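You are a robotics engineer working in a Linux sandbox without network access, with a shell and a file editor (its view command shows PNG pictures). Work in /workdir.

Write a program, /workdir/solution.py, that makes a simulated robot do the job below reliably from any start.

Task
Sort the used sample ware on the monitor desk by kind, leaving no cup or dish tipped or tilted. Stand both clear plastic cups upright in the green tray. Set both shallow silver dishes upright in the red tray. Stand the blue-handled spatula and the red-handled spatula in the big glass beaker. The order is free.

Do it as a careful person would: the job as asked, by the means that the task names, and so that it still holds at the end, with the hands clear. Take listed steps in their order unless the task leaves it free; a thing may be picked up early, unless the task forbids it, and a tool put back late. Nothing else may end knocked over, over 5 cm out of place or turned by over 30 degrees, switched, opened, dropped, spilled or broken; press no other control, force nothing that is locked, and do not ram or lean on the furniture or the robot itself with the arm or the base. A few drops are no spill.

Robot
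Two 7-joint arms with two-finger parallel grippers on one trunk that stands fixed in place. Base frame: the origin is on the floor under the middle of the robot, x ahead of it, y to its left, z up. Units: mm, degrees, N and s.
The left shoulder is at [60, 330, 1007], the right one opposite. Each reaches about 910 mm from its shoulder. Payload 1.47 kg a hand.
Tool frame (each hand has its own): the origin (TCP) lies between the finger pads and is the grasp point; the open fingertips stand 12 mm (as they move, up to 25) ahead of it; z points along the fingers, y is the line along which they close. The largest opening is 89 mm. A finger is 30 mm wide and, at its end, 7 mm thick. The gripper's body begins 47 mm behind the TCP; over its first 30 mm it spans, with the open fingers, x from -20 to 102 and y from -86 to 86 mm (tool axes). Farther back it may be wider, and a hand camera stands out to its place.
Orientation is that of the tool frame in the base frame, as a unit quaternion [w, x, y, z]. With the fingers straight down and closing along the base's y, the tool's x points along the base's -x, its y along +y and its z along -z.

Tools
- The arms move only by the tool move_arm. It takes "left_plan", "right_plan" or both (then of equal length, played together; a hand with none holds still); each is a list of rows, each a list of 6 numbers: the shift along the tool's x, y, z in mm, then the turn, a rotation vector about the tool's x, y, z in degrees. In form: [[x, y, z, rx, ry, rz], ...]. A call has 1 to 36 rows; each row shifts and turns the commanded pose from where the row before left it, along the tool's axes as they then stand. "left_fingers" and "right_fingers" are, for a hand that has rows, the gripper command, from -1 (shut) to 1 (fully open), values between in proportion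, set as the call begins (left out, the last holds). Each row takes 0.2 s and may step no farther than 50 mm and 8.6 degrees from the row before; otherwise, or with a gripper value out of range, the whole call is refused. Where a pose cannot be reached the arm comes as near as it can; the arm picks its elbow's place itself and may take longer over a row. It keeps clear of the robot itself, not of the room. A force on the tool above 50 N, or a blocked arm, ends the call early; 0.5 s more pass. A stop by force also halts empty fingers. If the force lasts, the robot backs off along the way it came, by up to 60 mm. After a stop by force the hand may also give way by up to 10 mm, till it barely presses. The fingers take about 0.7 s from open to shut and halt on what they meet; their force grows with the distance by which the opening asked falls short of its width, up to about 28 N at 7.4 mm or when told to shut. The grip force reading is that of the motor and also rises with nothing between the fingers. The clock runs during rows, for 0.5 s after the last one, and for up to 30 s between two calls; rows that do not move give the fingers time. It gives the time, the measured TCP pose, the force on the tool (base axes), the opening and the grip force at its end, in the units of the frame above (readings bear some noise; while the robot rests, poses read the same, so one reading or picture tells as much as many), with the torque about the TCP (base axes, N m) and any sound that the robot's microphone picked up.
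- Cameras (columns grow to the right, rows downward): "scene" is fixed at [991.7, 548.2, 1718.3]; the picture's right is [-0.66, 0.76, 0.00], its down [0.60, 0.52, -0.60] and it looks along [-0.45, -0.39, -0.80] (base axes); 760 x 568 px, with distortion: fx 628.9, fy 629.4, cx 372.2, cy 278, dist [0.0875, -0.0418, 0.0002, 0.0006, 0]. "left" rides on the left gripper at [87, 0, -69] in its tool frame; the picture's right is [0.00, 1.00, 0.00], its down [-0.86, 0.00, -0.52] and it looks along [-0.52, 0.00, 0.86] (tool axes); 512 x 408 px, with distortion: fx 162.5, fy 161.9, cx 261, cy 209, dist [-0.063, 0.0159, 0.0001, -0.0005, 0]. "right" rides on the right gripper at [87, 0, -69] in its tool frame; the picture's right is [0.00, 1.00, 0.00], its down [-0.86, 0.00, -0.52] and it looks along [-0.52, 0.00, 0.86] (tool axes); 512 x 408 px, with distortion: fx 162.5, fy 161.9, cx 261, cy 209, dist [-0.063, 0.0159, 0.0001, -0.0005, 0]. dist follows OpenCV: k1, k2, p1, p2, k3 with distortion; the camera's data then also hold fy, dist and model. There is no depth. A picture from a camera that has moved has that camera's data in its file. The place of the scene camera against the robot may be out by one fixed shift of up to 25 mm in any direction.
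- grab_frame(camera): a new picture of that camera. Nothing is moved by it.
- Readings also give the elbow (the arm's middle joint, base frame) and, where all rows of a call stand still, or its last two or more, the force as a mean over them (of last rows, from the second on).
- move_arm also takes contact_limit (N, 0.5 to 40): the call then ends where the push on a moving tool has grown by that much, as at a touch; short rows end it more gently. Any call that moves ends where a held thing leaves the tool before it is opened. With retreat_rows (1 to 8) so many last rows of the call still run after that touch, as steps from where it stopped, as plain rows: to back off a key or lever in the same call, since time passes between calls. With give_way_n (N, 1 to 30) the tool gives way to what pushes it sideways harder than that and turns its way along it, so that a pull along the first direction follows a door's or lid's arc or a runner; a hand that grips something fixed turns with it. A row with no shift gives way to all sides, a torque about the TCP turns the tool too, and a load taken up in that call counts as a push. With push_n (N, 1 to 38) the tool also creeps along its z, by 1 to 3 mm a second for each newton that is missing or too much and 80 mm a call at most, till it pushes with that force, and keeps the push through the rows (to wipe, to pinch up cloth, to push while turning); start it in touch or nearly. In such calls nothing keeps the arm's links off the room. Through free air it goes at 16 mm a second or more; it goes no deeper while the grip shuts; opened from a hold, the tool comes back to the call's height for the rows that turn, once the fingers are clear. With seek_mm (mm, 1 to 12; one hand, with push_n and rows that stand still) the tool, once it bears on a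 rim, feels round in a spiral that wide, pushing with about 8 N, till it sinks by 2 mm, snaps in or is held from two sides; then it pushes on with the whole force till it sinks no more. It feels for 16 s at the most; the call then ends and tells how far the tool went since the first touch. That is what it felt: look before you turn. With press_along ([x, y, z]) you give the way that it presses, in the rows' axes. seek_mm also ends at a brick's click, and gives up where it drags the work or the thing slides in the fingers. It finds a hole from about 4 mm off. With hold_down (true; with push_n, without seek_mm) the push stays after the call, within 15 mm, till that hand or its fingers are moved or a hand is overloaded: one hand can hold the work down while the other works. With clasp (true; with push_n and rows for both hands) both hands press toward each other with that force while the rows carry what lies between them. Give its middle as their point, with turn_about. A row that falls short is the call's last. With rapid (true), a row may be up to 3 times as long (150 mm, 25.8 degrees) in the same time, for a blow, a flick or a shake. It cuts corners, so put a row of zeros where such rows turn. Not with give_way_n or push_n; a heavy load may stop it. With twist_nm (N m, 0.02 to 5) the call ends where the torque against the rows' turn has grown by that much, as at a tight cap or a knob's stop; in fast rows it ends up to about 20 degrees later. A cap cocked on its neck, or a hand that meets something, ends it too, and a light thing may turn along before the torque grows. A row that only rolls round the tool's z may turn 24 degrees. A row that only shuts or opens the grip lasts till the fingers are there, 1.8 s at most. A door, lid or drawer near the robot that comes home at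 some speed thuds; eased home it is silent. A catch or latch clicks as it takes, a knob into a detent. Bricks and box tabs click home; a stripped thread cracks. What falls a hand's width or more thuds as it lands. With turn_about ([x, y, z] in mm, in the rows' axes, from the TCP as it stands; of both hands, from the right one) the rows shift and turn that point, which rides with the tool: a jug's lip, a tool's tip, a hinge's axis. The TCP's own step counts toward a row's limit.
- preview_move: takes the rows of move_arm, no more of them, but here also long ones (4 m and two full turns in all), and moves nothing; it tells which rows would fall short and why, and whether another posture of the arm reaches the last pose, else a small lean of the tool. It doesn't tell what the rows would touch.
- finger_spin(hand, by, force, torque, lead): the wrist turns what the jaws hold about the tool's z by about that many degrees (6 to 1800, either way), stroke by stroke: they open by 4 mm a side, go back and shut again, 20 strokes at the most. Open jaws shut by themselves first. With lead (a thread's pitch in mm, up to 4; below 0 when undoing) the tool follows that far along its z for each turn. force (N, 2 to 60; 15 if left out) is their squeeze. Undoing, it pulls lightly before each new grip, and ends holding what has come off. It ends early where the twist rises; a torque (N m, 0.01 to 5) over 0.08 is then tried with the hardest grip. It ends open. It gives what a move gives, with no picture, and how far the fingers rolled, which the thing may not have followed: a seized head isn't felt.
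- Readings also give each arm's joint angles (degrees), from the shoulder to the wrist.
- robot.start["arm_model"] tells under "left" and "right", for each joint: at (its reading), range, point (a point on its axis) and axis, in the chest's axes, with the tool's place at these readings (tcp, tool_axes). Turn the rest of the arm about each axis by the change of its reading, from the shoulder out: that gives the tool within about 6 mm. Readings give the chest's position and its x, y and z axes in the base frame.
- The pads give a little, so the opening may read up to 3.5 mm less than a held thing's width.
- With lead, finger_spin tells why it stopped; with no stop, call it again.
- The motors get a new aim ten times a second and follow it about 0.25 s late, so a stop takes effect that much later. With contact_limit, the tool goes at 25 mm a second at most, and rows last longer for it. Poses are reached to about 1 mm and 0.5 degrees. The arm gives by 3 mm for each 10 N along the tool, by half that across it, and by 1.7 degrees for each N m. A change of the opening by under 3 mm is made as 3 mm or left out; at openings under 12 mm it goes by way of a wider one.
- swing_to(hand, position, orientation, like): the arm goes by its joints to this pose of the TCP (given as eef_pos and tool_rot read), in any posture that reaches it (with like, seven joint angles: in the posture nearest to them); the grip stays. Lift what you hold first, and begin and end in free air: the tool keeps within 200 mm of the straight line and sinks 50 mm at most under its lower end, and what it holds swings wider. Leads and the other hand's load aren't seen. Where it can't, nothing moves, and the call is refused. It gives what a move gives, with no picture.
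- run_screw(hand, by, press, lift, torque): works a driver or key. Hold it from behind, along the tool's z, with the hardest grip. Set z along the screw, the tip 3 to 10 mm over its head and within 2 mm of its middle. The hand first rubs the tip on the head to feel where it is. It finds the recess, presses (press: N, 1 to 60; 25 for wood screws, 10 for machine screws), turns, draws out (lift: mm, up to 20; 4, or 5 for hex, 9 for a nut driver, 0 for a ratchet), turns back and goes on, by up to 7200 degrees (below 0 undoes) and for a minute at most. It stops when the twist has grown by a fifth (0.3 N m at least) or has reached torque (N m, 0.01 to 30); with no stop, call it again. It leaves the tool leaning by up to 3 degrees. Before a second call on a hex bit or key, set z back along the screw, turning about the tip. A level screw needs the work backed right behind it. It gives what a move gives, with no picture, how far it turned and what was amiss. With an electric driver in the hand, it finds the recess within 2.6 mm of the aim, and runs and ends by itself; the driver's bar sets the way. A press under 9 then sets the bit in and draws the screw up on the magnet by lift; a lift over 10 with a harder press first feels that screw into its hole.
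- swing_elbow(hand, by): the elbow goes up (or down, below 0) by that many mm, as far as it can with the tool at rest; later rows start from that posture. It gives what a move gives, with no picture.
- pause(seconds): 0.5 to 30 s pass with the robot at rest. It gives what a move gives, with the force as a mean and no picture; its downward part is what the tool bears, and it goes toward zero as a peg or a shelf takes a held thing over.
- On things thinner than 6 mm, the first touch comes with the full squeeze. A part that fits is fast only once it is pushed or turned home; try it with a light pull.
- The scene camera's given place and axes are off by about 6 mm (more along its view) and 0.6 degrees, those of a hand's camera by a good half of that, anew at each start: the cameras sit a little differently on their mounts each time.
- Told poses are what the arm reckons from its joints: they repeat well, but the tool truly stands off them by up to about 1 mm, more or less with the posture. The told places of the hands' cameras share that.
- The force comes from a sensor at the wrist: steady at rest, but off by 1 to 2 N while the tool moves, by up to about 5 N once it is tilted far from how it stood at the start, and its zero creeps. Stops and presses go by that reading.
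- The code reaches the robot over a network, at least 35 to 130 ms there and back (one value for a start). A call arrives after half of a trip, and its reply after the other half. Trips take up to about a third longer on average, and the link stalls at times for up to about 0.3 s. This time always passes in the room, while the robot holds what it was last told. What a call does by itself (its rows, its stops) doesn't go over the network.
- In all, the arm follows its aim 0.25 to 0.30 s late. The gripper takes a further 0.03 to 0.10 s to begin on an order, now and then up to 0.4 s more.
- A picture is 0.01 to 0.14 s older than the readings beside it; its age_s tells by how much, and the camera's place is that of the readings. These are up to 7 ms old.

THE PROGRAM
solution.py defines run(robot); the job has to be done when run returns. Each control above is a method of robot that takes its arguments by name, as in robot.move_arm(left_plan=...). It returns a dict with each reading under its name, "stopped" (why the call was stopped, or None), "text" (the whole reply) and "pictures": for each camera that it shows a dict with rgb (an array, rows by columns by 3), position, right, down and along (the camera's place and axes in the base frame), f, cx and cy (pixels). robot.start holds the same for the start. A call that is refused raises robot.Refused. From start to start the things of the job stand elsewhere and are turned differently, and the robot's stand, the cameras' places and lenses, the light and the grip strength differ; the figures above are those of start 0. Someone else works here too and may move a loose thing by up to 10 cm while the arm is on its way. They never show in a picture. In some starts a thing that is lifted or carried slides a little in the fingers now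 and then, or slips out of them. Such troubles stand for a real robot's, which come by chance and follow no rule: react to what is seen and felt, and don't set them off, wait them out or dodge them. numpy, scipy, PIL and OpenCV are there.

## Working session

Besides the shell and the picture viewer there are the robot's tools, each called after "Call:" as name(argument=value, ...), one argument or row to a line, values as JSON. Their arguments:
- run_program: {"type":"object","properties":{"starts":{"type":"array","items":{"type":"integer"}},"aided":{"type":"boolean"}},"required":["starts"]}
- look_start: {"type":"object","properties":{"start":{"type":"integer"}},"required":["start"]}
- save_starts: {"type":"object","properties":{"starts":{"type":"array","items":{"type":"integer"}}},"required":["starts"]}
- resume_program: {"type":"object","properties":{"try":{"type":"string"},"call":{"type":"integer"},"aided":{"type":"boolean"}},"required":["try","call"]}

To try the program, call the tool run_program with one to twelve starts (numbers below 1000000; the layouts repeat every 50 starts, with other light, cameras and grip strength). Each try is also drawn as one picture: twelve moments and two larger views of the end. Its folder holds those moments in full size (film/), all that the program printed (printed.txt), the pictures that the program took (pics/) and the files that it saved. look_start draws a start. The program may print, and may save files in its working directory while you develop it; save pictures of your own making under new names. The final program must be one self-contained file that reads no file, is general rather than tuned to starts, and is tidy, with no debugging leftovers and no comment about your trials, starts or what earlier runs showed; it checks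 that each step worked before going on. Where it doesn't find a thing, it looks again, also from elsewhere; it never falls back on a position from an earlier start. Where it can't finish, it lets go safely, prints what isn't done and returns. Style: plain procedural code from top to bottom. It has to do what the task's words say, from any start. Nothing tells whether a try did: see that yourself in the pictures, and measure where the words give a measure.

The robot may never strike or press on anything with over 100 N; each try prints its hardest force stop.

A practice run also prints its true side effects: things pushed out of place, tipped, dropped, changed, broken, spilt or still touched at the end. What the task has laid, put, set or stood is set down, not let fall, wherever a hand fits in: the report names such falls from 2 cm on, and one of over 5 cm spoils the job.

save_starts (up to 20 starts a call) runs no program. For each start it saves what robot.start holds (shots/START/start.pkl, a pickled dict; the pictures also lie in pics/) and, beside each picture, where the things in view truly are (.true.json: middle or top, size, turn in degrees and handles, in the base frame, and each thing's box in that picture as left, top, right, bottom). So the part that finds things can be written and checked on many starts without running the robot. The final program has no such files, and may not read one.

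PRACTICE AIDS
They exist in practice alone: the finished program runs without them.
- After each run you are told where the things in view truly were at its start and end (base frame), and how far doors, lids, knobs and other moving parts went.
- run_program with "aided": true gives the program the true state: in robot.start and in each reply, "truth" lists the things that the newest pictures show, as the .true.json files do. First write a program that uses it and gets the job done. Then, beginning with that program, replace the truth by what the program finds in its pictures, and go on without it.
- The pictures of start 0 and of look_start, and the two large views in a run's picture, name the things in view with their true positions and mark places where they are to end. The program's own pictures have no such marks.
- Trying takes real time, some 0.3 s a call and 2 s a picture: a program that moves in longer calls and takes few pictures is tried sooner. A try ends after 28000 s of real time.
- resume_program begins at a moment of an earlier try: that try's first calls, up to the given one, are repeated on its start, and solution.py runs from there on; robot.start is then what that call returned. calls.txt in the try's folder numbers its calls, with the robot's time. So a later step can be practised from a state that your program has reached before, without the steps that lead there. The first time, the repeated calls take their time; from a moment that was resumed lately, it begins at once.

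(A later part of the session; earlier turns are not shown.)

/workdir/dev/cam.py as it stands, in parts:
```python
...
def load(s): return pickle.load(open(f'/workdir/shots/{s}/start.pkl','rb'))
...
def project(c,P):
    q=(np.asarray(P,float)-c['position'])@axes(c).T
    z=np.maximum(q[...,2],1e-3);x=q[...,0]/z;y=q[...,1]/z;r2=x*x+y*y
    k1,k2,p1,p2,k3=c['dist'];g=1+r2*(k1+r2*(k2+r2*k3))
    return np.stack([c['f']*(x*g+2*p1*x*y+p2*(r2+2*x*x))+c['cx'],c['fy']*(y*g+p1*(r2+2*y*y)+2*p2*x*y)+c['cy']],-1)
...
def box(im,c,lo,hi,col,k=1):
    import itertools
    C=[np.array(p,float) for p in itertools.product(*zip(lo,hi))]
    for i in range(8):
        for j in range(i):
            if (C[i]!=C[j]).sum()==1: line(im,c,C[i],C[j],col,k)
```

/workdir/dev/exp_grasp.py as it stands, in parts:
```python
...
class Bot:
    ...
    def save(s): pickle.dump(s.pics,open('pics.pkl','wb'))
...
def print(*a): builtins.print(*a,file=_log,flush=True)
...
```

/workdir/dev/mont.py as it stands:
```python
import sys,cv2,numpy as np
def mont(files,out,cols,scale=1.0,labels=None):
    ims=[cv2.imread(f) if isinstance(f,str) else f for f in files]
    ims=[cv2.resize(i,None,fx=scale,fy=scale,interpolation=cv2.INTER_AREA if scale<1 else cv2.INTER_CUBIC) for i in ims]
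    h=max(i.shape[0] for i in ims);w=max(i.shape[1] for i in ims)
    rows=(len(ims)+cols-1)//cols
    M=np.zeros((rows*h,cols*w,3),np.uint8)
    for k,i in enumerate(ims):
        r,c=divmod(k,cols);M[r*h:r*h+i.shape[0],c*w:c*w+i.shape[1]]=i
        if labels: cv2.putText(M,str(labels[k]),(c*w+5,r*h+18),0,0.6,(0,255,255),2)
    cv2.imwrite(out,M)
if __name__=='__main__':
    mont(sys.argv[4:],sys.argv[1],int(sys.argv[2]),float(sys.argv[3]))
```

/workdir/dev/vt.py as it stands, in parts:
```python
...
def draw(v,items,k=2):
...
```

View /tmp/z.png

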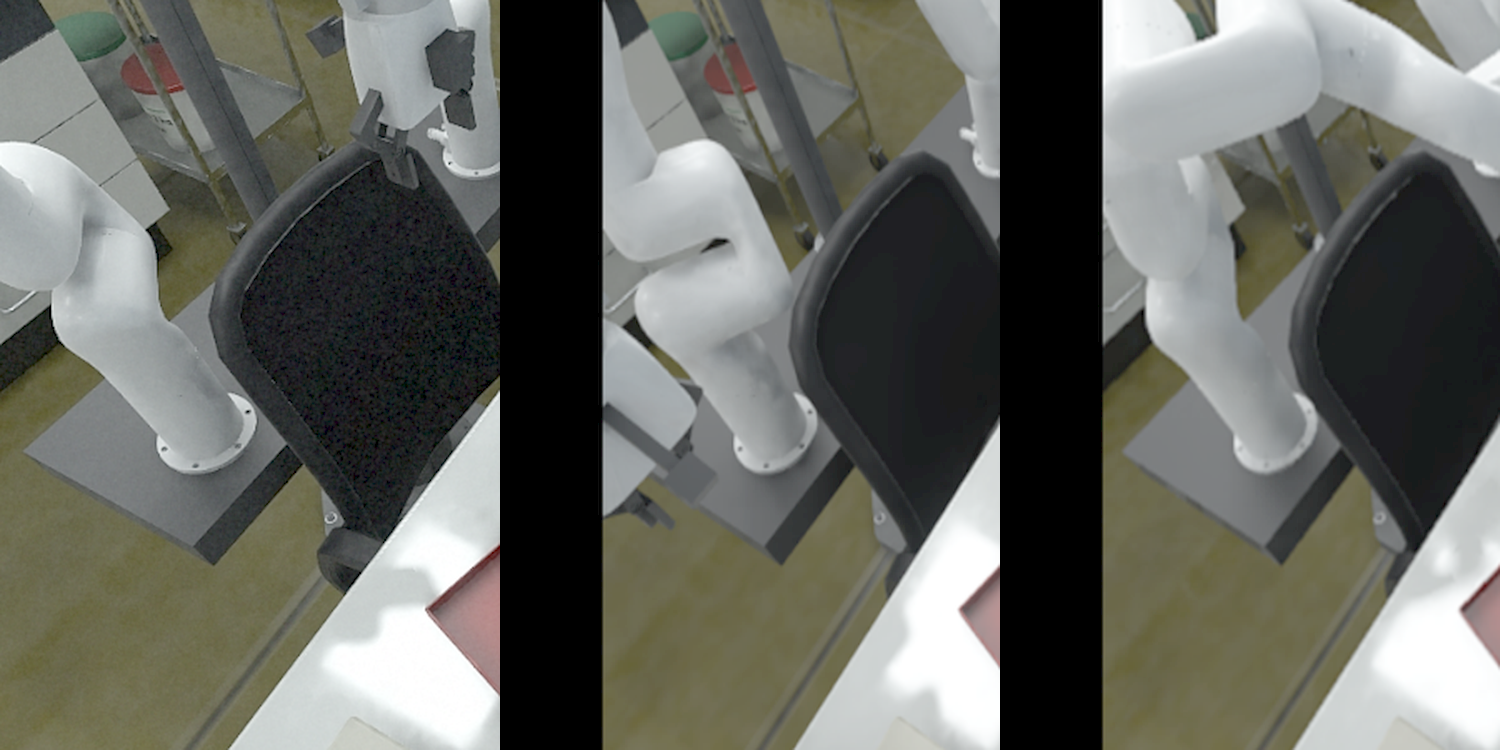

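```bash
cd /workdir; cat shots/22/pics/000_right.true.json | head -c 2500; echo; cat shots/22/pics/000_scene.json; echo; cat dev/cam.py | head -50; grep -h "room" runs/01*/log.txt | grep -o "room \[.*\]" | uniq | head -40; python - <<'E'
import pickle,numpy as np,json
for s in range(30):
    try: j=json.load(open(f'/workdir/shots/{s}/pics/000_scene.json'))
    except Exception as e: print(s,e);continue
    names=set()
    for c in ('scene','left','right'):
        for t in json.load(open(f'/workdir/shots/{s}/pics/000_{c}.true.json'))['things']:
            if 'chair' in t['name']: names.add(json.dumps({k:v for k,v in t.items() if k!='box'}))
    st=pickle.load(open(f'/workdir/shots/{s}/start.pkl','rb'))
    print(s,np.round(j['position']),np.round(st['right_joint angles']),np.round(st['left_joint angles']),names)
E
```

```text
{"time_s": 0.0, "things": [{"name": "tall sample cup", "centre": [545.0, -51.0, 828.0], "size": [40.0, 38.0, 85.0], "yaw": 29.0, "tilt": 0, "foot_top_z": [785.0, 870.0], "box": [275, 195, 289, 219]}, {"name": "passed tray", "top": [614.0, 423.0, 788.0], "size": [184.0, 124.0], "yaw": 136.0}, {"name": "sample cup", "centre": [562.0, 27.0, 821.0], "size": [48.0, 46.0, 72.0], "yaw": -47.0, "tilt": 0, "foot_top_z": [785.0, 857.0], "box": [297, 199, 315, 222]}, {"name": "weighing dish", "centre": [487.0, 238.0, 793.0], "size": [90.0, 86.0, 15.0], "yaw": -93.0, "tilt": 0, "foot_top_z": [785.0, 800.0], "box": [358, 172, 388, 198]}, {"name": "rejected tray", "top": [607.0, -372.0, 788.0], "size": [184.0, 124.0], "yaw": 163.0}, {"name": "weighing dish", "centre": [660.0, -180.0, 793.0], "size": [90.0, 86.0, 15.0], "yaw": -90.0, "tilt": 0, "foot_top_z": [785.0, 800.0], "box": [230, 218, 255, 239]}, {"name": "lab spatula", "centre": [520.0, 110.0, 791.0], "size":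 [150.0, 14.0, 12.0], "yaw": 6.0, "tilt": 0, "foot_top_z": [785.0, 797.0], "box": [325, 171, 335, 212]}, {"name": "mixing beaker", "centre": [713.0, 171.0, 831.0], "size": [74.0, 70.0, 92.0], "yaw": -3.0, "tilt": 0, "foot_top_z": [785.0, 877.0], "box": [325, 233, 354, 255]}, {"name": "lab spatula", "centre": [527.0, -133.0, 791.0], "size": [150.0, 14.0, 12.0], "yaw": -166.0, "tilt": 0, "foot_top_z": [785.0, 797.0], "box": [246, 172, 262, 215]}]}
{"position": [825.4, -592.9, 1687.0], "right": [0.8837, 0.4681, 0.0], "down": [0.3798, -0.7169, -0.5846], "along": [-0.2737, 0.5166, -0.8113], "f": 484.9, "cx": 372.2, "cy": 278.0, "fy": 485.3, "dist": [0.0875, -0.0418, 0.0002, 0.0006, 0], "model": "radial", "age_s": 0.112}
import numpy as np, cv2, pickle, json
def load(s): return pickle.load(open(f'/workdir/shots/{s}/start.pkl','rb'))
def axes(c): return np.array([c['right'],c['down'],c['along']],float)
def project(c,P):
    q=(np.asarray(P,float)-c['position'])@axes(c).T
    z=np.maximum(q[...,2],1e-3);x=q[...,0]/z;y=q[...,1]/z;r2=x*x+y*y
    k1,k2,p1,p2,k3=c['dist'];g=1+r2*(k1+r2*(k2+r2*k3))
    return np.stack([c['f']*(x*g+2*p1*x*y+p2*(r2+2*x*x))+c['cx'],c['fy']*(y*g+p1*(r2+2*y*y)+2*p2*x*y)+c['cy']],-1)
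def rays(c,uv):
    K=np.array([[c['f'],0,c['cx']],[0,c['fy'],c['cy']],[0,0,1]])
    n=cv2.undistortPointsIter(np.asarray(uv,float).reshape(-1,1,2),K,np.array(c['dist'],float),None,None,(3,40,1e-9)).reshape(-1,2)
    d=np.c_[n,np.ones(len(n))]@axes(c);return d/np.linalg.norm(d,axis=1,keepdims=True)
def onz(c,uv,z):
    d=rays(c,uv);return c['position']+d*((z-c['position'][2])/d[:,2:3])
def tri(obs):
    A=np.zeros((3,3));b=np.zeros(3)
    for c,uv in obs:
        d=rays(c,[uv])[0];M=np.eye(3)-np.outer(d,d);A+=M;b+=M@c['position']
    P=np.linalg.solve(A,b);return P,[np.linalg.norm(project(c,P)-uv).round(1) for c,uv in obs]
def truth(s):
    T={}
    for c in ['scene','left','right']:
        for t in json.load(open(f'/workdir/shots/{s}/pics/000_{c}.true.json'))['things']:
            if 'size' in t: p=t.get('centre',t.get('top')); T[(t['name'],p[0],p[1])]=t
    return list(T.values())
def line(im,c,a,b,col,k=1):
    P=np.linspace(a,b,30);q=(P-c['position'])@np.array(c['along']);uv=project(c,P[q>50])*k+(k-1)/2
    uv=uv[(np.abs(uv)<3000*k).all(1)]
    if len(uv)>1: cv2.polylines(im,[np.round(uv*16).astype(np.int32)],False,col,1,cv2.LINE_AA,4)
def box(im,c,lo,hi,col,k=1):
    import itertools
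    C=[np.array(p,float) for p in itertools.product(*zip(lo,hi))]
    for i in range(8):
        for j in range(i):
            if (C[i]!=C[j]).sum()==1: line(im,c,C[i],C[j],col,k)
room [   0. -100.    0.]
room [0. 0. 0.]
room [  0. -50.   0.]
room [0. 0. 0.]
room [   0. -100.    0.]
room [0. 0. 0.]
room [  0. -50.   0.]
room [0. 0. 0.]
room [  4. -48.   0.]
room [0. 4. 0.]
room [   0. -100.    0.]
room [0. 0. 0.]
room [  0. -48.   0.]
room [  0. -96.   0.]
room [ 0. -4.  0.]
room [0. 0. 0.]
room [-52. -48.   0.]
room [  0. -48.   0.]
room [-48. -52.   0.]
0 [ 992.  548. 1718.] [  43.  -13.   -5.  101.   -1.   92. -142.] [  50.  -34.  -28.  124.  -15.   87. -152.] set()
1 [ 942. -492. 1706.] [  66.  -26.  -25.  106.  -11.   97. -138.] [  54.  -29.  -18.  117.   -8.   91. -142.] set()
2 [ 448. -782. 1435.] [  36.  -10.    2.  102.    0.   89. -142.] [  67.  -41.  -25.  116.  -17.  101. -136.] set()
3 [ 776. -646. 1512.] [  49.  -17.  -11.  110.   -3.   86. -141.] [  58.  -31.  -20.  108.  -10.  101. -142.] set()
4 [ 767.  551. 1792.] [  58.  -21.  -19.  109.   -7.   90. -140.] [  62.  -22.  -23.  104.   -8.   97. -140.] set()
5 [ 530.  859. 1518.] [  39.  -12.   -1.  102.   -0.   89. -142.] [  72.  -39.  -38.  113.  -23.   99. -142.] set()
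6 [ 503.  832. 1456.] [  44.  -13.   -6.  107.   -1.   86. -141.] [  67.  -30.  -26.  107.  -13.  101. -138.] set()
7 [1014. -558. 1592.] [-38. -15.   3. 112.   1.  83. 145.] [  60.  -37.  -22.  119.  -13.   95. -140.] set()
8 [ 842.  856. 1557.] [  41.  -13.   -3.  109.   -1.   84. -142.] [  48.  -30.  -30.  114.  -14.   92. -159.] set()
9 [ 698. -634. 1575.] [  56.  -21.  -18.  115.   -6.   86. -140.] [  76.  -32.  -32.  117.  -16.   91. -133.] set()
10 [ 714.  802. 1554.] [  70.  -25.  -28.  101.  -11.  101. -137.] [  63.  -20.  -22.  100.   -8.   98. -140.] set()
11 [ 374.  816. 1449.] [  55.  -17.  -16.  104.   -5.   93. -141.] [  59.  -30.  -21.  112.  -10.   96. -140.] set()
12 [ 957.  352. 1756.] [  53.  -18.  -15.  110.   -5.   88. -141.] [  50.  -23.  -14.  111.   -6.   91. -143.] set()
13 [ 701. -660. 1534.] [  44.  -14.   -6.  109.   -1.   85. -141.] [  71.  -44.  -37.  117.  -25.   99. -142.] set()
14 [ 690.  656. 1712.] [  62.  -29.  -24.  119.  -11.   88. -138.] [  76.  -31.  -32.  113.  -16.   94. -133.] set()
15 [ 510. -789. 1976.] [  50.  -17.  -12.  110.   -3.   86. -141.] [  49.  -29.  -15.  110.   -7.   99. -145.] set()
16 [1065. -566. 2023.] [  70.  -26.  -28.  101.  -12.  102. -138.] [  88.  -37.  -43.   98.  -26.  108. -138.] set()
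17 [ 436.  895. 1467.] [  38.  -11.    0.   99.    0.   92. -142.] [  71.  -41.  -36.  113.  -23.  101. -143.] set()
18 [ 947. -688. 1496.] [  62.  -26.  -23.  117.  -10.   87. -138.] [  69.  -36.  -38.  120.  -21.   90. -143.] set()
19 [ 921.  609. 1488.] [  67.  -29.  -26.  108.  -12.   99. -138.] [  67.  -34.  -26.  110.  -14.  100. -137.] set()
20 [ 458.  674. 1704.] [  48.  -14.   -9.  104.   -2.   90. -141.] [  68.  -28.  -27.  107.  -12.   98. -137.] set()
21 [ 995. -309. 1724.] [  61.  -22.  -22.  106.   -8.   95. -140.] [  76.  -28.  -31.  105.  -14.   99. -135.] set()
22 [ 825. -593. 1687.] [  47.  -13.  -10.   94.   -2.  100. -143.] [  72.  -39.  -37.  112.  -23.  100. -143.] set()
23 [ 768.  612. 1751.] [-18.  12. -23.  73.   5.  96. 141.] [  54.  -26.  -18.  109.   -8.   96. -142.] set()
24 [  351. -1141.  1657.] [  66.  -23.  -25.   99.   -9.  102. -139.] [  54.  -28.  -18.  115.   -8.   92. -142.] set()
25 [ 790.  489. 1648.] [  62.  -26.  -24.  119.  -10.   85. -138.] [  54.  -29.  -18.  120.   -9.   88. -142.] set()
26 [ 761.  539. 1730.] [  56.  -18.  -17.  102.   -5.   96. -141.] [  77.  -46.  -29.  115.  -21.  106. -130.] set()
27 [ 490.  538. 1726.] [  44.  -12.   -6.   99.   -1.   94. -142.] [  72.  -38.  -30.  120.  -18.   94. -134.] set()
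28 [1125. -470. 2051.] [  53.  -18.  -15.  112.   -4.   85. -140.] [  77.  -37.  -40.  109.  -23.  101. -141.] set()
29 [ 634. -650. 1573.] [  54.  -17.  -15.  103.   -4.   93. -141.] [  60.  -34.  -23.  115.  -12.   96. -140.] set()
```

```bash
cd /workdir; for s in $(seq 0 24); do for r in 010 011; do f=runs/${r}_start$s/log.txt; [ -f $f ] && echo -n "$s:$(grep -o "room \[.*\]" $f | head -1 | tr -d ' ' | sed 's/room//') "; done; done; echo; cat dev/furn.py | head -40; sed -n 1,60p dev/layouts.py
```

```text
1:[0.-100.0.] 2:[0.0.0.] 3:[0.0.0.] 4:[0.-100.0.] 5:[0.0.0.] 6:[0.0.0.] 7:[0.0.0.] 8:[0.0.0.] 9:[0.-50.0.] 10:[0.-100.0.] 11:[0.0.0.] 12:[0.-50.0.] 13:[0.0.0.] 14:[4.-48.0.] 15:[0.4.0.] 16:[0.-100.0.] 17:[0.0.0.] 18:[0.-48.0.] 19:[0.-96.0.] 20:[0.-4.0.] 21:[0.0.0.] 22:[-52.-48.0.] 23:[0.-48.0.] 24:[-48.-52.0.] 
import sys; sys.path.insert(0,'dev')
from vis0 import *
from cam import line
from mont import mont
cal=pickle.load(open('dev/calib.pkl','rb'))
V=[]
for s in (0,2,3,5,6,7,8,11):
    for p in pickle.load(open(f'runs/005_start{s}/pics.pkl','rb'))[:8]:
        v=shifted(make_view(p['pic']),cal[(s,p['cam'])]);v['right'],v['down'],v['along']=v['axes'];V.append(v)
def sc(segs):
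    P,T=lines(segs);a=b=0
    for v in V:
        s,ok,_,_=sample(v,P[None],T[None]);w=np.linalg.norm(P-v['position'],axis=1)<600;a+=(s*w).sum();b+=(ok*w).sum()
    return a/(b+20)
from scipy.ndimage import maximum_filter
def scan(name,f,A,B):
    S=np.array([[sc(f(a,b)) for b in B] for a in A]);pk=np.argwhere((S==maximum_filter(S,3))&(S>0.55*S.max()))
    print(name,sorted([(round(float(S[i,j]),2),float(A[i]),float(B[j])) for i,j in pk],reverse=True)[:5])
scan('edge x',lambda a,b:[([a,-500,785],[a,600,785],40)],np.arange(440,462,1.),[0])
scan('tester side y,z',lambda a,b:[([600,a,b],[800,a,b],12)],np.arange(-560,-480,3.),np.arange(782,930,4.))
scan('tester front x,z',lambda a,b:[([a,-560,b],[a,-720,b],10)],np.arange(550,600,3.),np.arange(782,930,4.))
scan('plate front x,z',lambda a,b:[([a,300,b],[a,470,b],10)],np.arange(815,860,2.),np.arange(783,800,3.))
scan('plate side y',lambda a,b:[([850,a,b],[920,a,b],6)],np.arange(220,560,2.),[790])
scan('bezel x,z',lambda a,b:[([a,40,b],[a,730,b],30)],np.arange(815,860,3.),np.arange(880,950,3.))
import sys,pickle,json,numpy as np
sys.path.insert(0,'/workdir/dev')
from cam import truth
def layout(s):
    T=truth(s)
    try:
        for p in pickle.load(open(f'/workdir/runs/005_start{s}/pics.pkl','rb')): T+= [t for t in p['truth'] if 'size' in t]
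    except FileNotFoundError: pass
    return T
def poses_from_truth(m,T):
    "name -> list of poses"
    out={};room=None
    for t in T:
        if 'size' not in t: continue
        c=np.array(t.get('centre',t.get('top')),float);n=t['name']
        if n=='computer monitor': room=np.r_[c[:2]-[935,385],0];continue
        k={'sample cup':'short cup','tall sample cup':'tall cup','mixing beaker':'beaker','weighing dish':'dish','lab spatula':'spatula','passed tray':'green tray','rejected tray':'red tray'}.get(n)
        if not k: continue
        if 'tray' in k: P=m.shift([c[0],c[1],785])@m.turn(m.Z,t['yaw'])
        else:
            h=m.CONES[k][-1][1]
            if k=='spatula': P=m.shift(c)@m.turn(m.Z,t['yaw']+180)@m.turn(m.Y,90-t['tilt'])@m.along(m.Z,-75)
            else: P=m.shift(c)@m.turn(m.Z,t['yaw'] if t['tilt']>3 else 0)@m.turn(m.Y,t['tilt'])@m.along(m.Z,-h/2-0.4)
        if not any(np.linalg.norm(P[:3,3]-Q[:3,3])<4 for Q in out.get(k,[])): out.setdefault(k,[]).append(P)
    return out,room
```

```bash
cd /workdir; cat > /tmp/ch.py <<'E'
import sys; sys.path.insert(0,'/workdir/dev')
from cam import *
def crop(c,centre,half,k=2,draw=None):
    uv=project(c,np.array(centre,float));im=(255*(c['rgb']/255.)**0.5).astype('uint8')
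    im=cv2.resize(im,None,fx=k,fy=k,interpolation=cv2.INTER_CUBIC)
    if draw: draw(im,c,k)
    im=cv2.copyMakeBorder(im,600,600,600,600,0)
    x,y=(uv*k+600).astype(int);return im[y-half:y+half,x-half:x+half]
E
python - <<'E'
exec(open('/tmp/ch.py').read())
def d(im,c,k):
    box(im,c,[150,-270,900],[258,190,1045],(255,0,0),k)
L=[]
for s in (2,3,13,15,0,5):
    c=load(s)['pictures']['scene'];L.append(crop(c,[200,-100,950],250,1.5,d))
im=np.vstack([np.hstack(L[:3]),np.hstack(L[3:])]);cv2.imwrite('/tmp/z.png',im[...,::-1])
E
```

```text
(no output)
```

View /tmp/z.png

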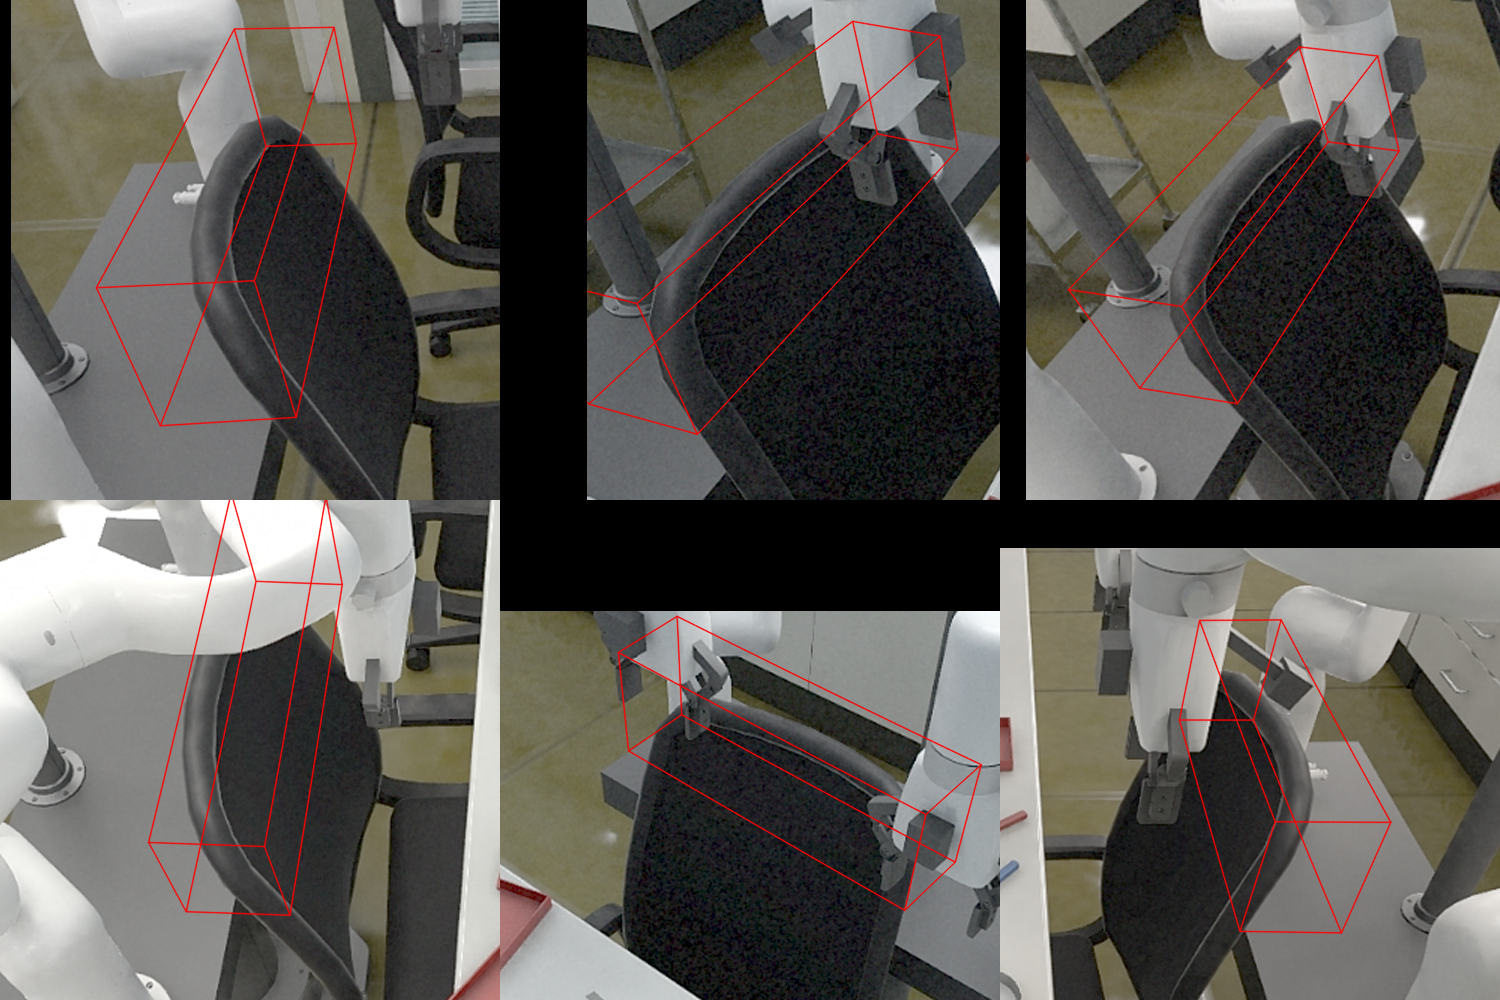

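```bash
cd /workdir; cat > /tmp/ch2.py <<'E'
exec(open('/tmp/ch.py').read())
from scipy.interpolate import CubicSpline
from scipy.optimize import least_squares
obs={2:((0,0),[(350,490),(300,425),(255,370),(222,320),(212,270),(213,220),(225,180),(245,145),(268,128),(295,135)]),
3:((500,0),[(770,490),(725,440),(690,385),(675,340),(678,295),(710,240),(760,190),(815,145)]),
13:((1000,0),[(1300,480),(1245,415),(1205,355),(1186,305),(1192,260),(1225,200),(1270,150),(1305,130)]),
15:((0,500),[(340,990),(290,935),(240,885),(212,845),(200,780),(202,710),(212,660)]),
0:((500,500),[(640,850),(650,770),(665,725),(700,712),(780,730),(840,758),(890,790),(885,960)]),
5:((1000,500),[(1190,990),(1235,915),(1275,860),(1296,810),(1292,760),(1268,715),(1240,688),(1222,682)])}
C={s:load(s)['pictures']['scene'] for s in obs};U={}
for s,(o,p) in obs.items():
    uv=project(C[s],np.array([200,-100,950.]));x,y=(uv*1.5+600).astype(int)
    U[s]=(np.array(p)-o+[x-250-600,y-250-600]-0.25)/1.5
p0=np.array([[205,0,1010],[215,100,1005],[235,175,985],[255,210,930],[280,230,850],[300,240,760],[310,235,680]],float)
def curve(v):
    p=v[:-1].reshape(-1,3).copy();p[0,1]=0
    q=np.r_[p[:0:-1]*[1,-1,1],p]+[0,v[-1],0]
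    return CubicSpline(np.arange(len(q)),q)(np.linspace(0,len(q)-1,1500))
def res(v):
    cv=curve(v);r=[]
    for s in obs:
        uv=project(C[s],cv);r+=list(np.linalg.norm(uv[None]-U[s][:,None],axis=2).min(1))
    return np.r_[r,(v-np.r_[p0.ravel(),-35])*0.04]
f=least_squares(res,np.r_[p0.ravel(),-35],diff_step=None,x_scale=10,loss='soft_l1',f_scale=2)
np.set_printoptions(suppress=True,precision=1);print(f.x[:-1].reshape(-1,3),f.x[-1],f.fun[:49])
cv=curve(f.x);np.save('/tmp/chair.npy',cv)
def d(im,c,k):
    cv2.polylines(im,[(project(c,cv)*k).astype(np.int32)],False,(255,0,0),1)
L=[]
for s,cam in ((2,'scene'),(13,'scene'),(0,'scene'),(2,'right'),(13,'right'),(0,'left')):
    c=load(s)['pictures'][cam];L.append(crop(c,[200,-60,950],250,1.5 if cam=='scene' else 2,d))
im=np.vstack([np.hstack(L[:3]),np.hstack(L[3:])]);cv2.imwrite('/tmp/z.png',im[...,::-1])
E
python /tmp/ch2.py
```

```text
[[131.7  -0.  933.8]
 [191.8 132.1 986.6]
 [213.6 218.  956.1]
 [192.1 171.3 979.2]
 [274.9 209.4 817. ]
 [273.7 201.  761.8]
 [295.6 231.  683.2]] -50.9747526059336 [ 0.8  0.5  0.8  1.5  3.   7.   0.8  1.4  2.5  1.1 13.2  2.2  0.8  6.1
 10.9  3.2  0.3  3.2  0.8  8.5  5.8  1.2  2.   9.4  7.7  2.9  0.5 12.
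  0.6  0.2  8.5  0.5  7.6  0.3  1.4  3.3 10.3  1.7  3.5  7.4 13.5  0.
  2.   3.5  1.4  4.1  1.7  0.1  0.1]Traceback (most recent call last):
  File "/tmp/ch2.py", line 32, in <module>
    im=np.vstack([np.hstack(L[:3]),np.hstack(L[3:])]);cv2.imwrite('/tmp/z.png',im[...,::-1])
    return _nx.concatenate(arrs, 0, dtype=dtype, casting=casting)
           ~~~~~~~~~~~~~~~^^^^^^^^^^^^^^^^^^^^^^^^^^^^^^^^^^^^^^^
ValueError: all the input array dimensions except for the concatenation axis must match exactly, but along dimension 1, the array at index 0 has size 1500 and the array at index 1 has size 1000
```

View /tmp/z.png

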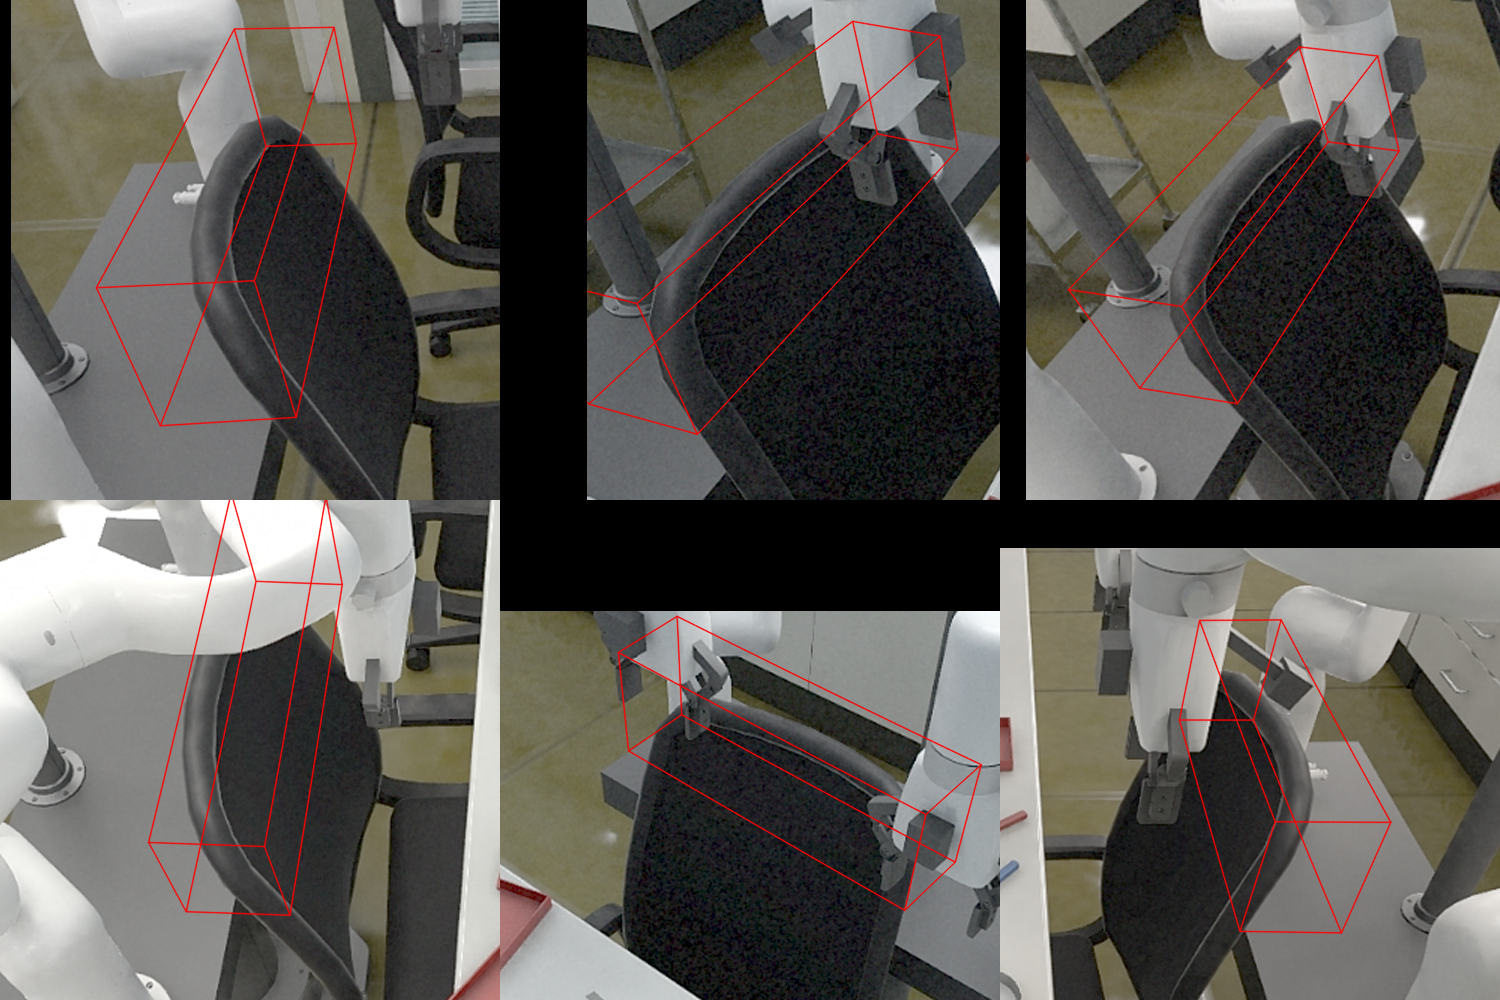

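```bash
cd /workdir; cat > /tmp/ch3.py <<'E'
exec(open('/tmp/ch.py').read())
L=[]
for r,s in (('011',13),('011',15),('011',17),('011',21),('011',16),('011',18),('011',22),('011',24),('011',19)):
    P=pickle.load(open(f'runs/{r}_start{s}/pics.pkl','rb'))['pics']
    c=P[7]['pic'];im=(255*(c['rgb']/255.)**0.5).astype('uint8').copy()
    box(im,c,[150,-270,900],[258,190,1045],(255,0,0),1)
    cv2.putText(im,str(s),(5,400),0,1,(255,255,0),2);L.append(im)
im=np.vstack([np.hstack(L[i:i+3]) for i in (0,3,6)]);cv2.imwrite('/tmp/z.png',im[...,::-1])
E
python /tmp/ch3.py
```

```text
(no output)
```

View /tmp/z.png

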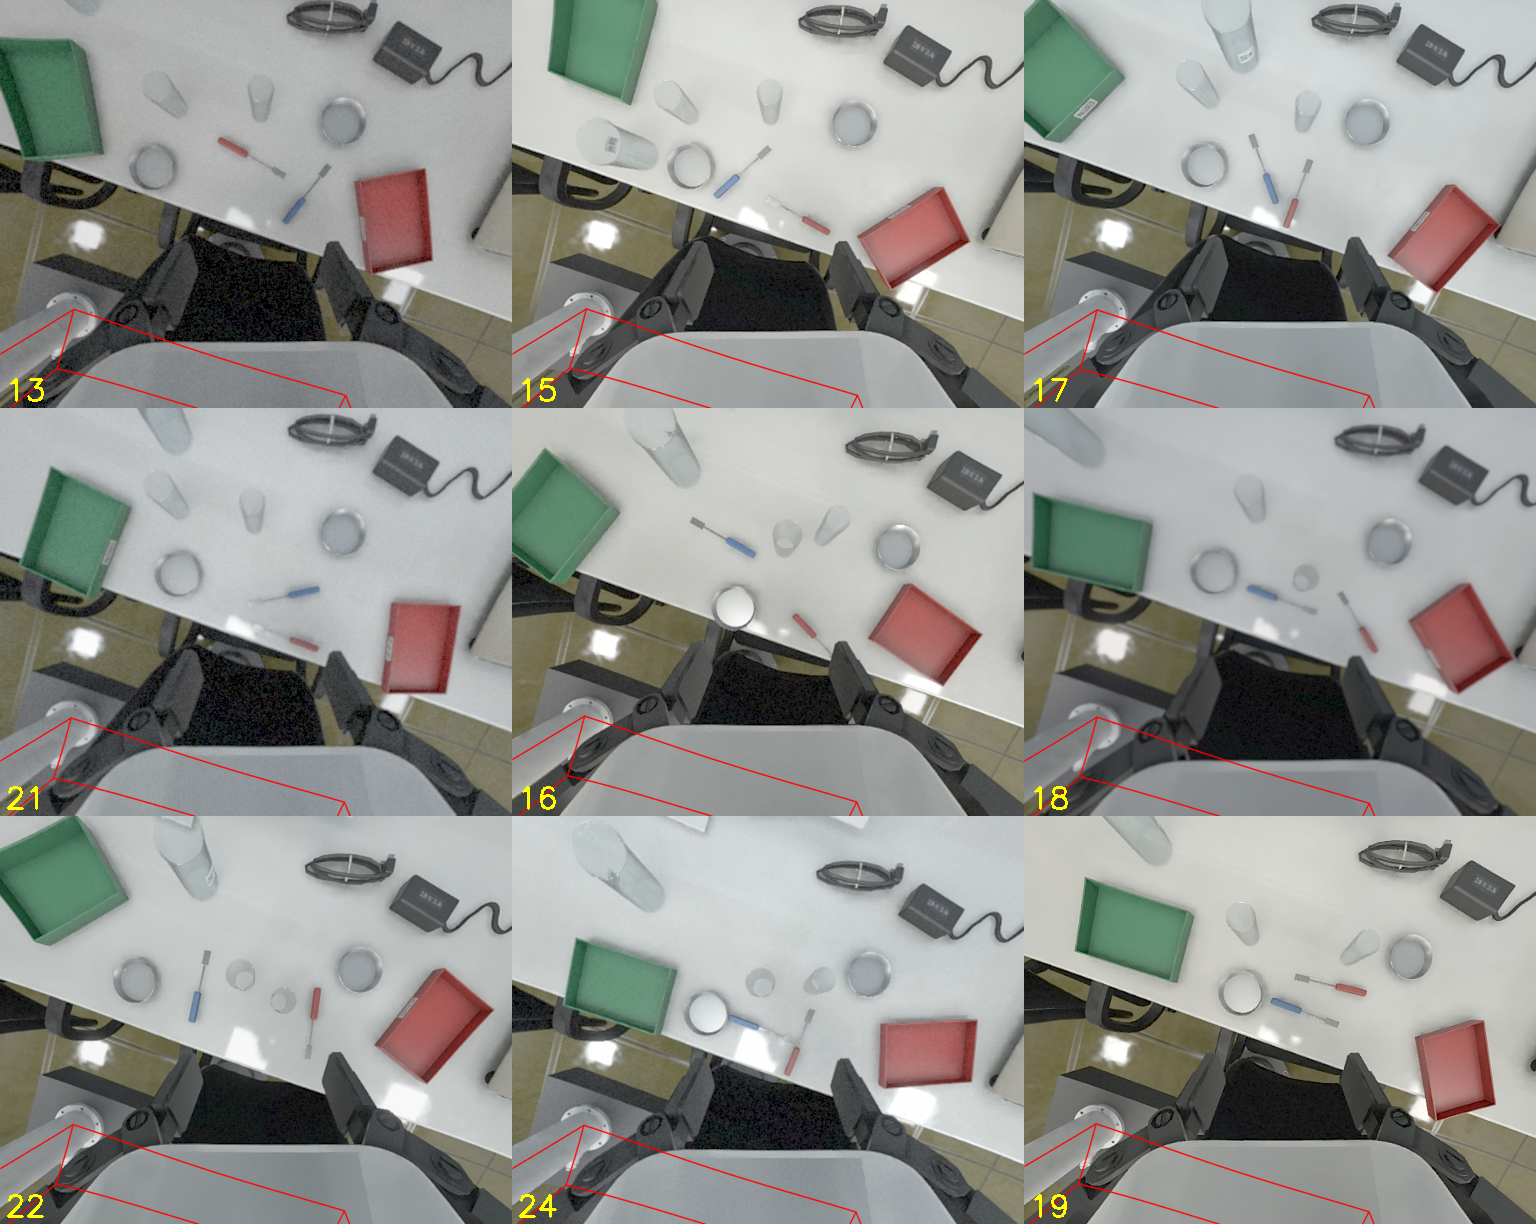

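```bash
cd /workdir; cat > /tmp/ch3.py <<'E'
exec(open('/tmp/ch.py').read())
L=[]
for s,cam in ((13,'right'),(17,'right'),(21,'right'),(13,'left'),(7,'right'),(22,'right')):
    c=load(s)['pictures'][cam];im=(255*(c['rgb']/255.)**0.5).astype('uint8').copy()
    box(im,c,[150,-270,900],[258,190,1045],(255,0,0),1)
    cv2.putText(im,str(s),(5,400),0,1,(255,255,0),2);L.append(im);print(s,cam,c['position'],c['along'])
im=np.vstack([np.hstack(L[i:i+3]) for i in (0,3)]);cv2.imwrite('/tmp/z.png',im[...,::-1])
E
python /tmp/ch3.py
```

```text
13 right [ 297.2  -81.2 1172.1] [ 0.5182  0.0016 -0.8553]
17 right [ 298.7  -74.2 1216.3] [ 5.156e-01 -3.000e-04 -8.568e-01]
21 right [ 280.2 -137.4 1224.6] [ 0.5187  0.     -0.8549]
13 left [ 282.2  278.4 1195.2] [ 0.5191  0.0011 -0.8547]
7 right [ 306.  -554.7 1161.4] [ 5.169e-01 -1.000e-04 -8.561e-01]
22 right [ 290.6 -109.  1259.9] [ 0.517  -0.0031 -0.8559]
```

View /tmp/z.png

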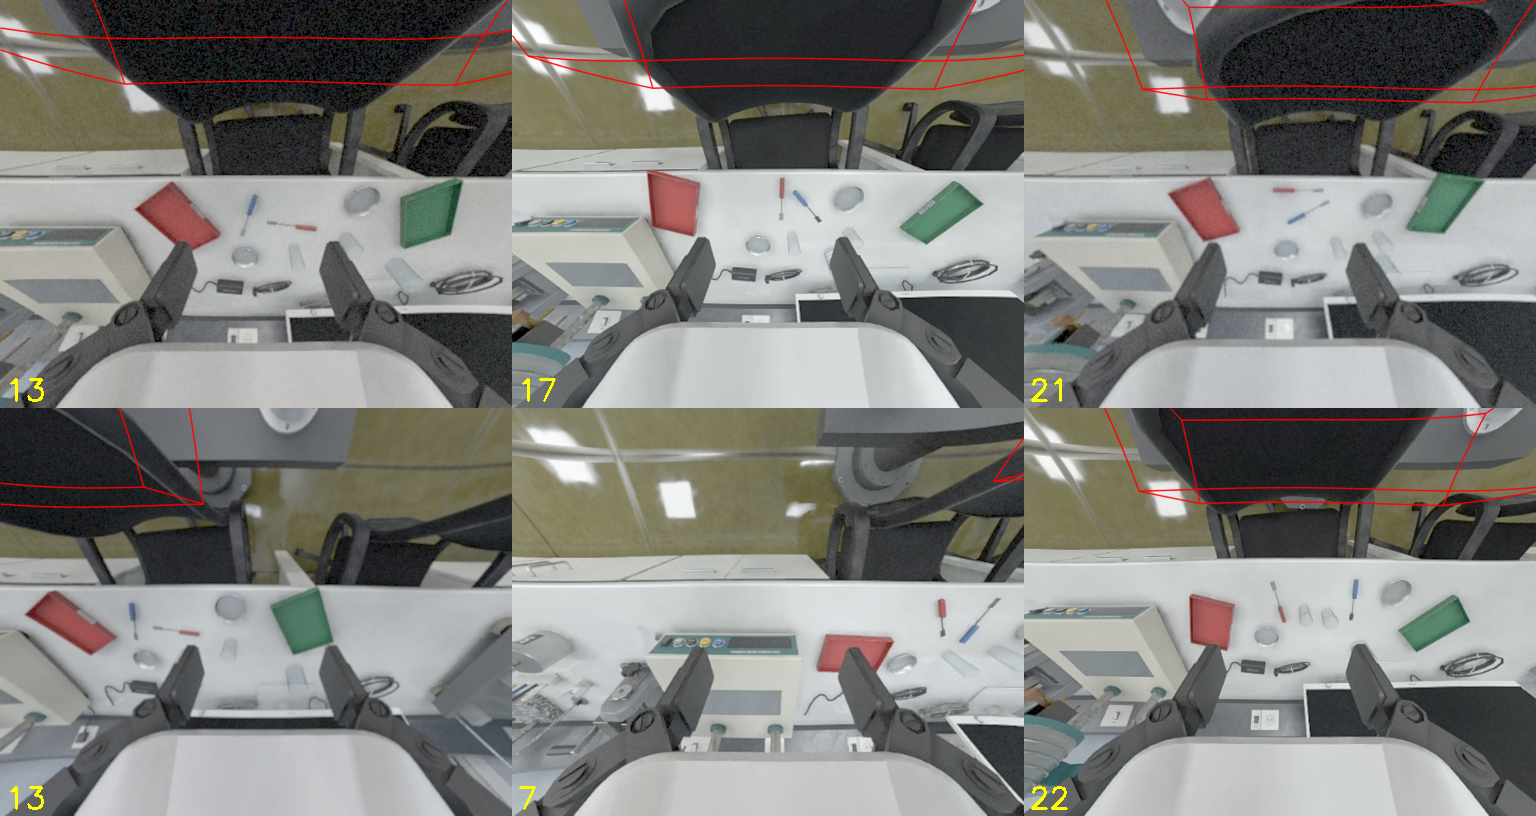

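```bash
cd /workdir; cat >> /tmp/ch.py <<'E'
from scipy.optimize import least_squares
from scipy.spatial.transform import Rotation
def fixed(s):
    c=dict(load(s)['pictures']['scene']);P=[];U=[]
    for t in json.load(open(f'/workdir/shots/{s}/pics/000_scene.true.json'))['things']:
        if 'box' in t and t['name'] in('weighing dish','sample cup','tall sample cup','mixing beaker','lab spatula'):
            b=t['box'];P.append(t['centre']);U.append([(b[0]+b[2])/2,(b[1]+b[3])/2])
    def cam(v):
        d=dict(c);R=Rotation.from_rotvec(v[3:],degrees=True).as_matrix();d['position']=np.array(c['position'])+v[:3]
        for k in('right','down','along'): d[k]=R@np.array(c[k])
        return d
    f=least_squares(lambda v:np.r_[(project(cam(v),P)-U).ravel(),v[:3]/20,v[3:]/0.5],np.zeros(6),loss='soft_l1')
    print(s,len(P),f.x.round(1),np.abs(f.fun[:-6]).mean().round(1));return cam(f.x)
E
python - <<'E'
src=open('/tmp/ch2.py').read()
src=src.replace("p0=np.array","C={s:fixed(s) for s in obs}\np0=np.array")
src=src.replace("(v-np.r_[p0.ravel(),-35])*0.04]","(v-np.r_[p0.ravel(),-35])*0.04,np.diff(v[:-1].reshape(-1,3)-p0,2,axis=0).ravel()*0.1]")
src=src.replace("((2,'scene'),(13,'scene'),(0,'scene'),(2,'right'),(13,'right'),(0,'left'))","[(s,'scene') for s in obs]").replace("c=load(s)['pictures'][cam];L","c=C[s];L")
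open('/tmp/ch2.py','w').write(src)
E
python /tmp/ch2.py
```

```text
2 7 [-8.5 12.1  3.3  0.1  0.4 -0.3] 0.6
3 7 [-12.4   5.5  -1.7  -0.    0.5  -0.2] 0.7
13 7 [ 2.7  9.9 -3.5 -0.2  0.4  0. ] 0.6
15 7 [14.2 11.9 -1.6  0.1  0.1  0. ] 0.7
0 7 [ 9.2 -2.1  5.4 -1.   0.3 -0.1] 0.8
5 7 [-9.4 16.7  1.9 -0.2  0.  -0.3] 0.4
[[160.6  -7.7 986.4]
 [173.7  94.7 990.7]
 [200.  173.3 975.1]
 [236.2 211.9 920.8]
 [265.9 213.8 839.2]
 [282.3 224.6 758.3]
 [295.8 216.4 688.8]] -36.76818356063017 [ 1.   0.9  0.1  1.7  1.   0.9  1.1  2.3  0.3 10.1  6.   1.1  3.   2.4
  2.4  3.9  3.8  2.8  0.9  5.7  1.6  1.   1.1  0.1  0.8  1.4  0.3  3.3
  1.7  3.4  0.2  1.1  0.7  0.5  2.8  7.3  3.1  0.4  0.9  2.4  5.5  2.9
  0.8  1.1  2.8  2.   2.   3.2  5.2]
```

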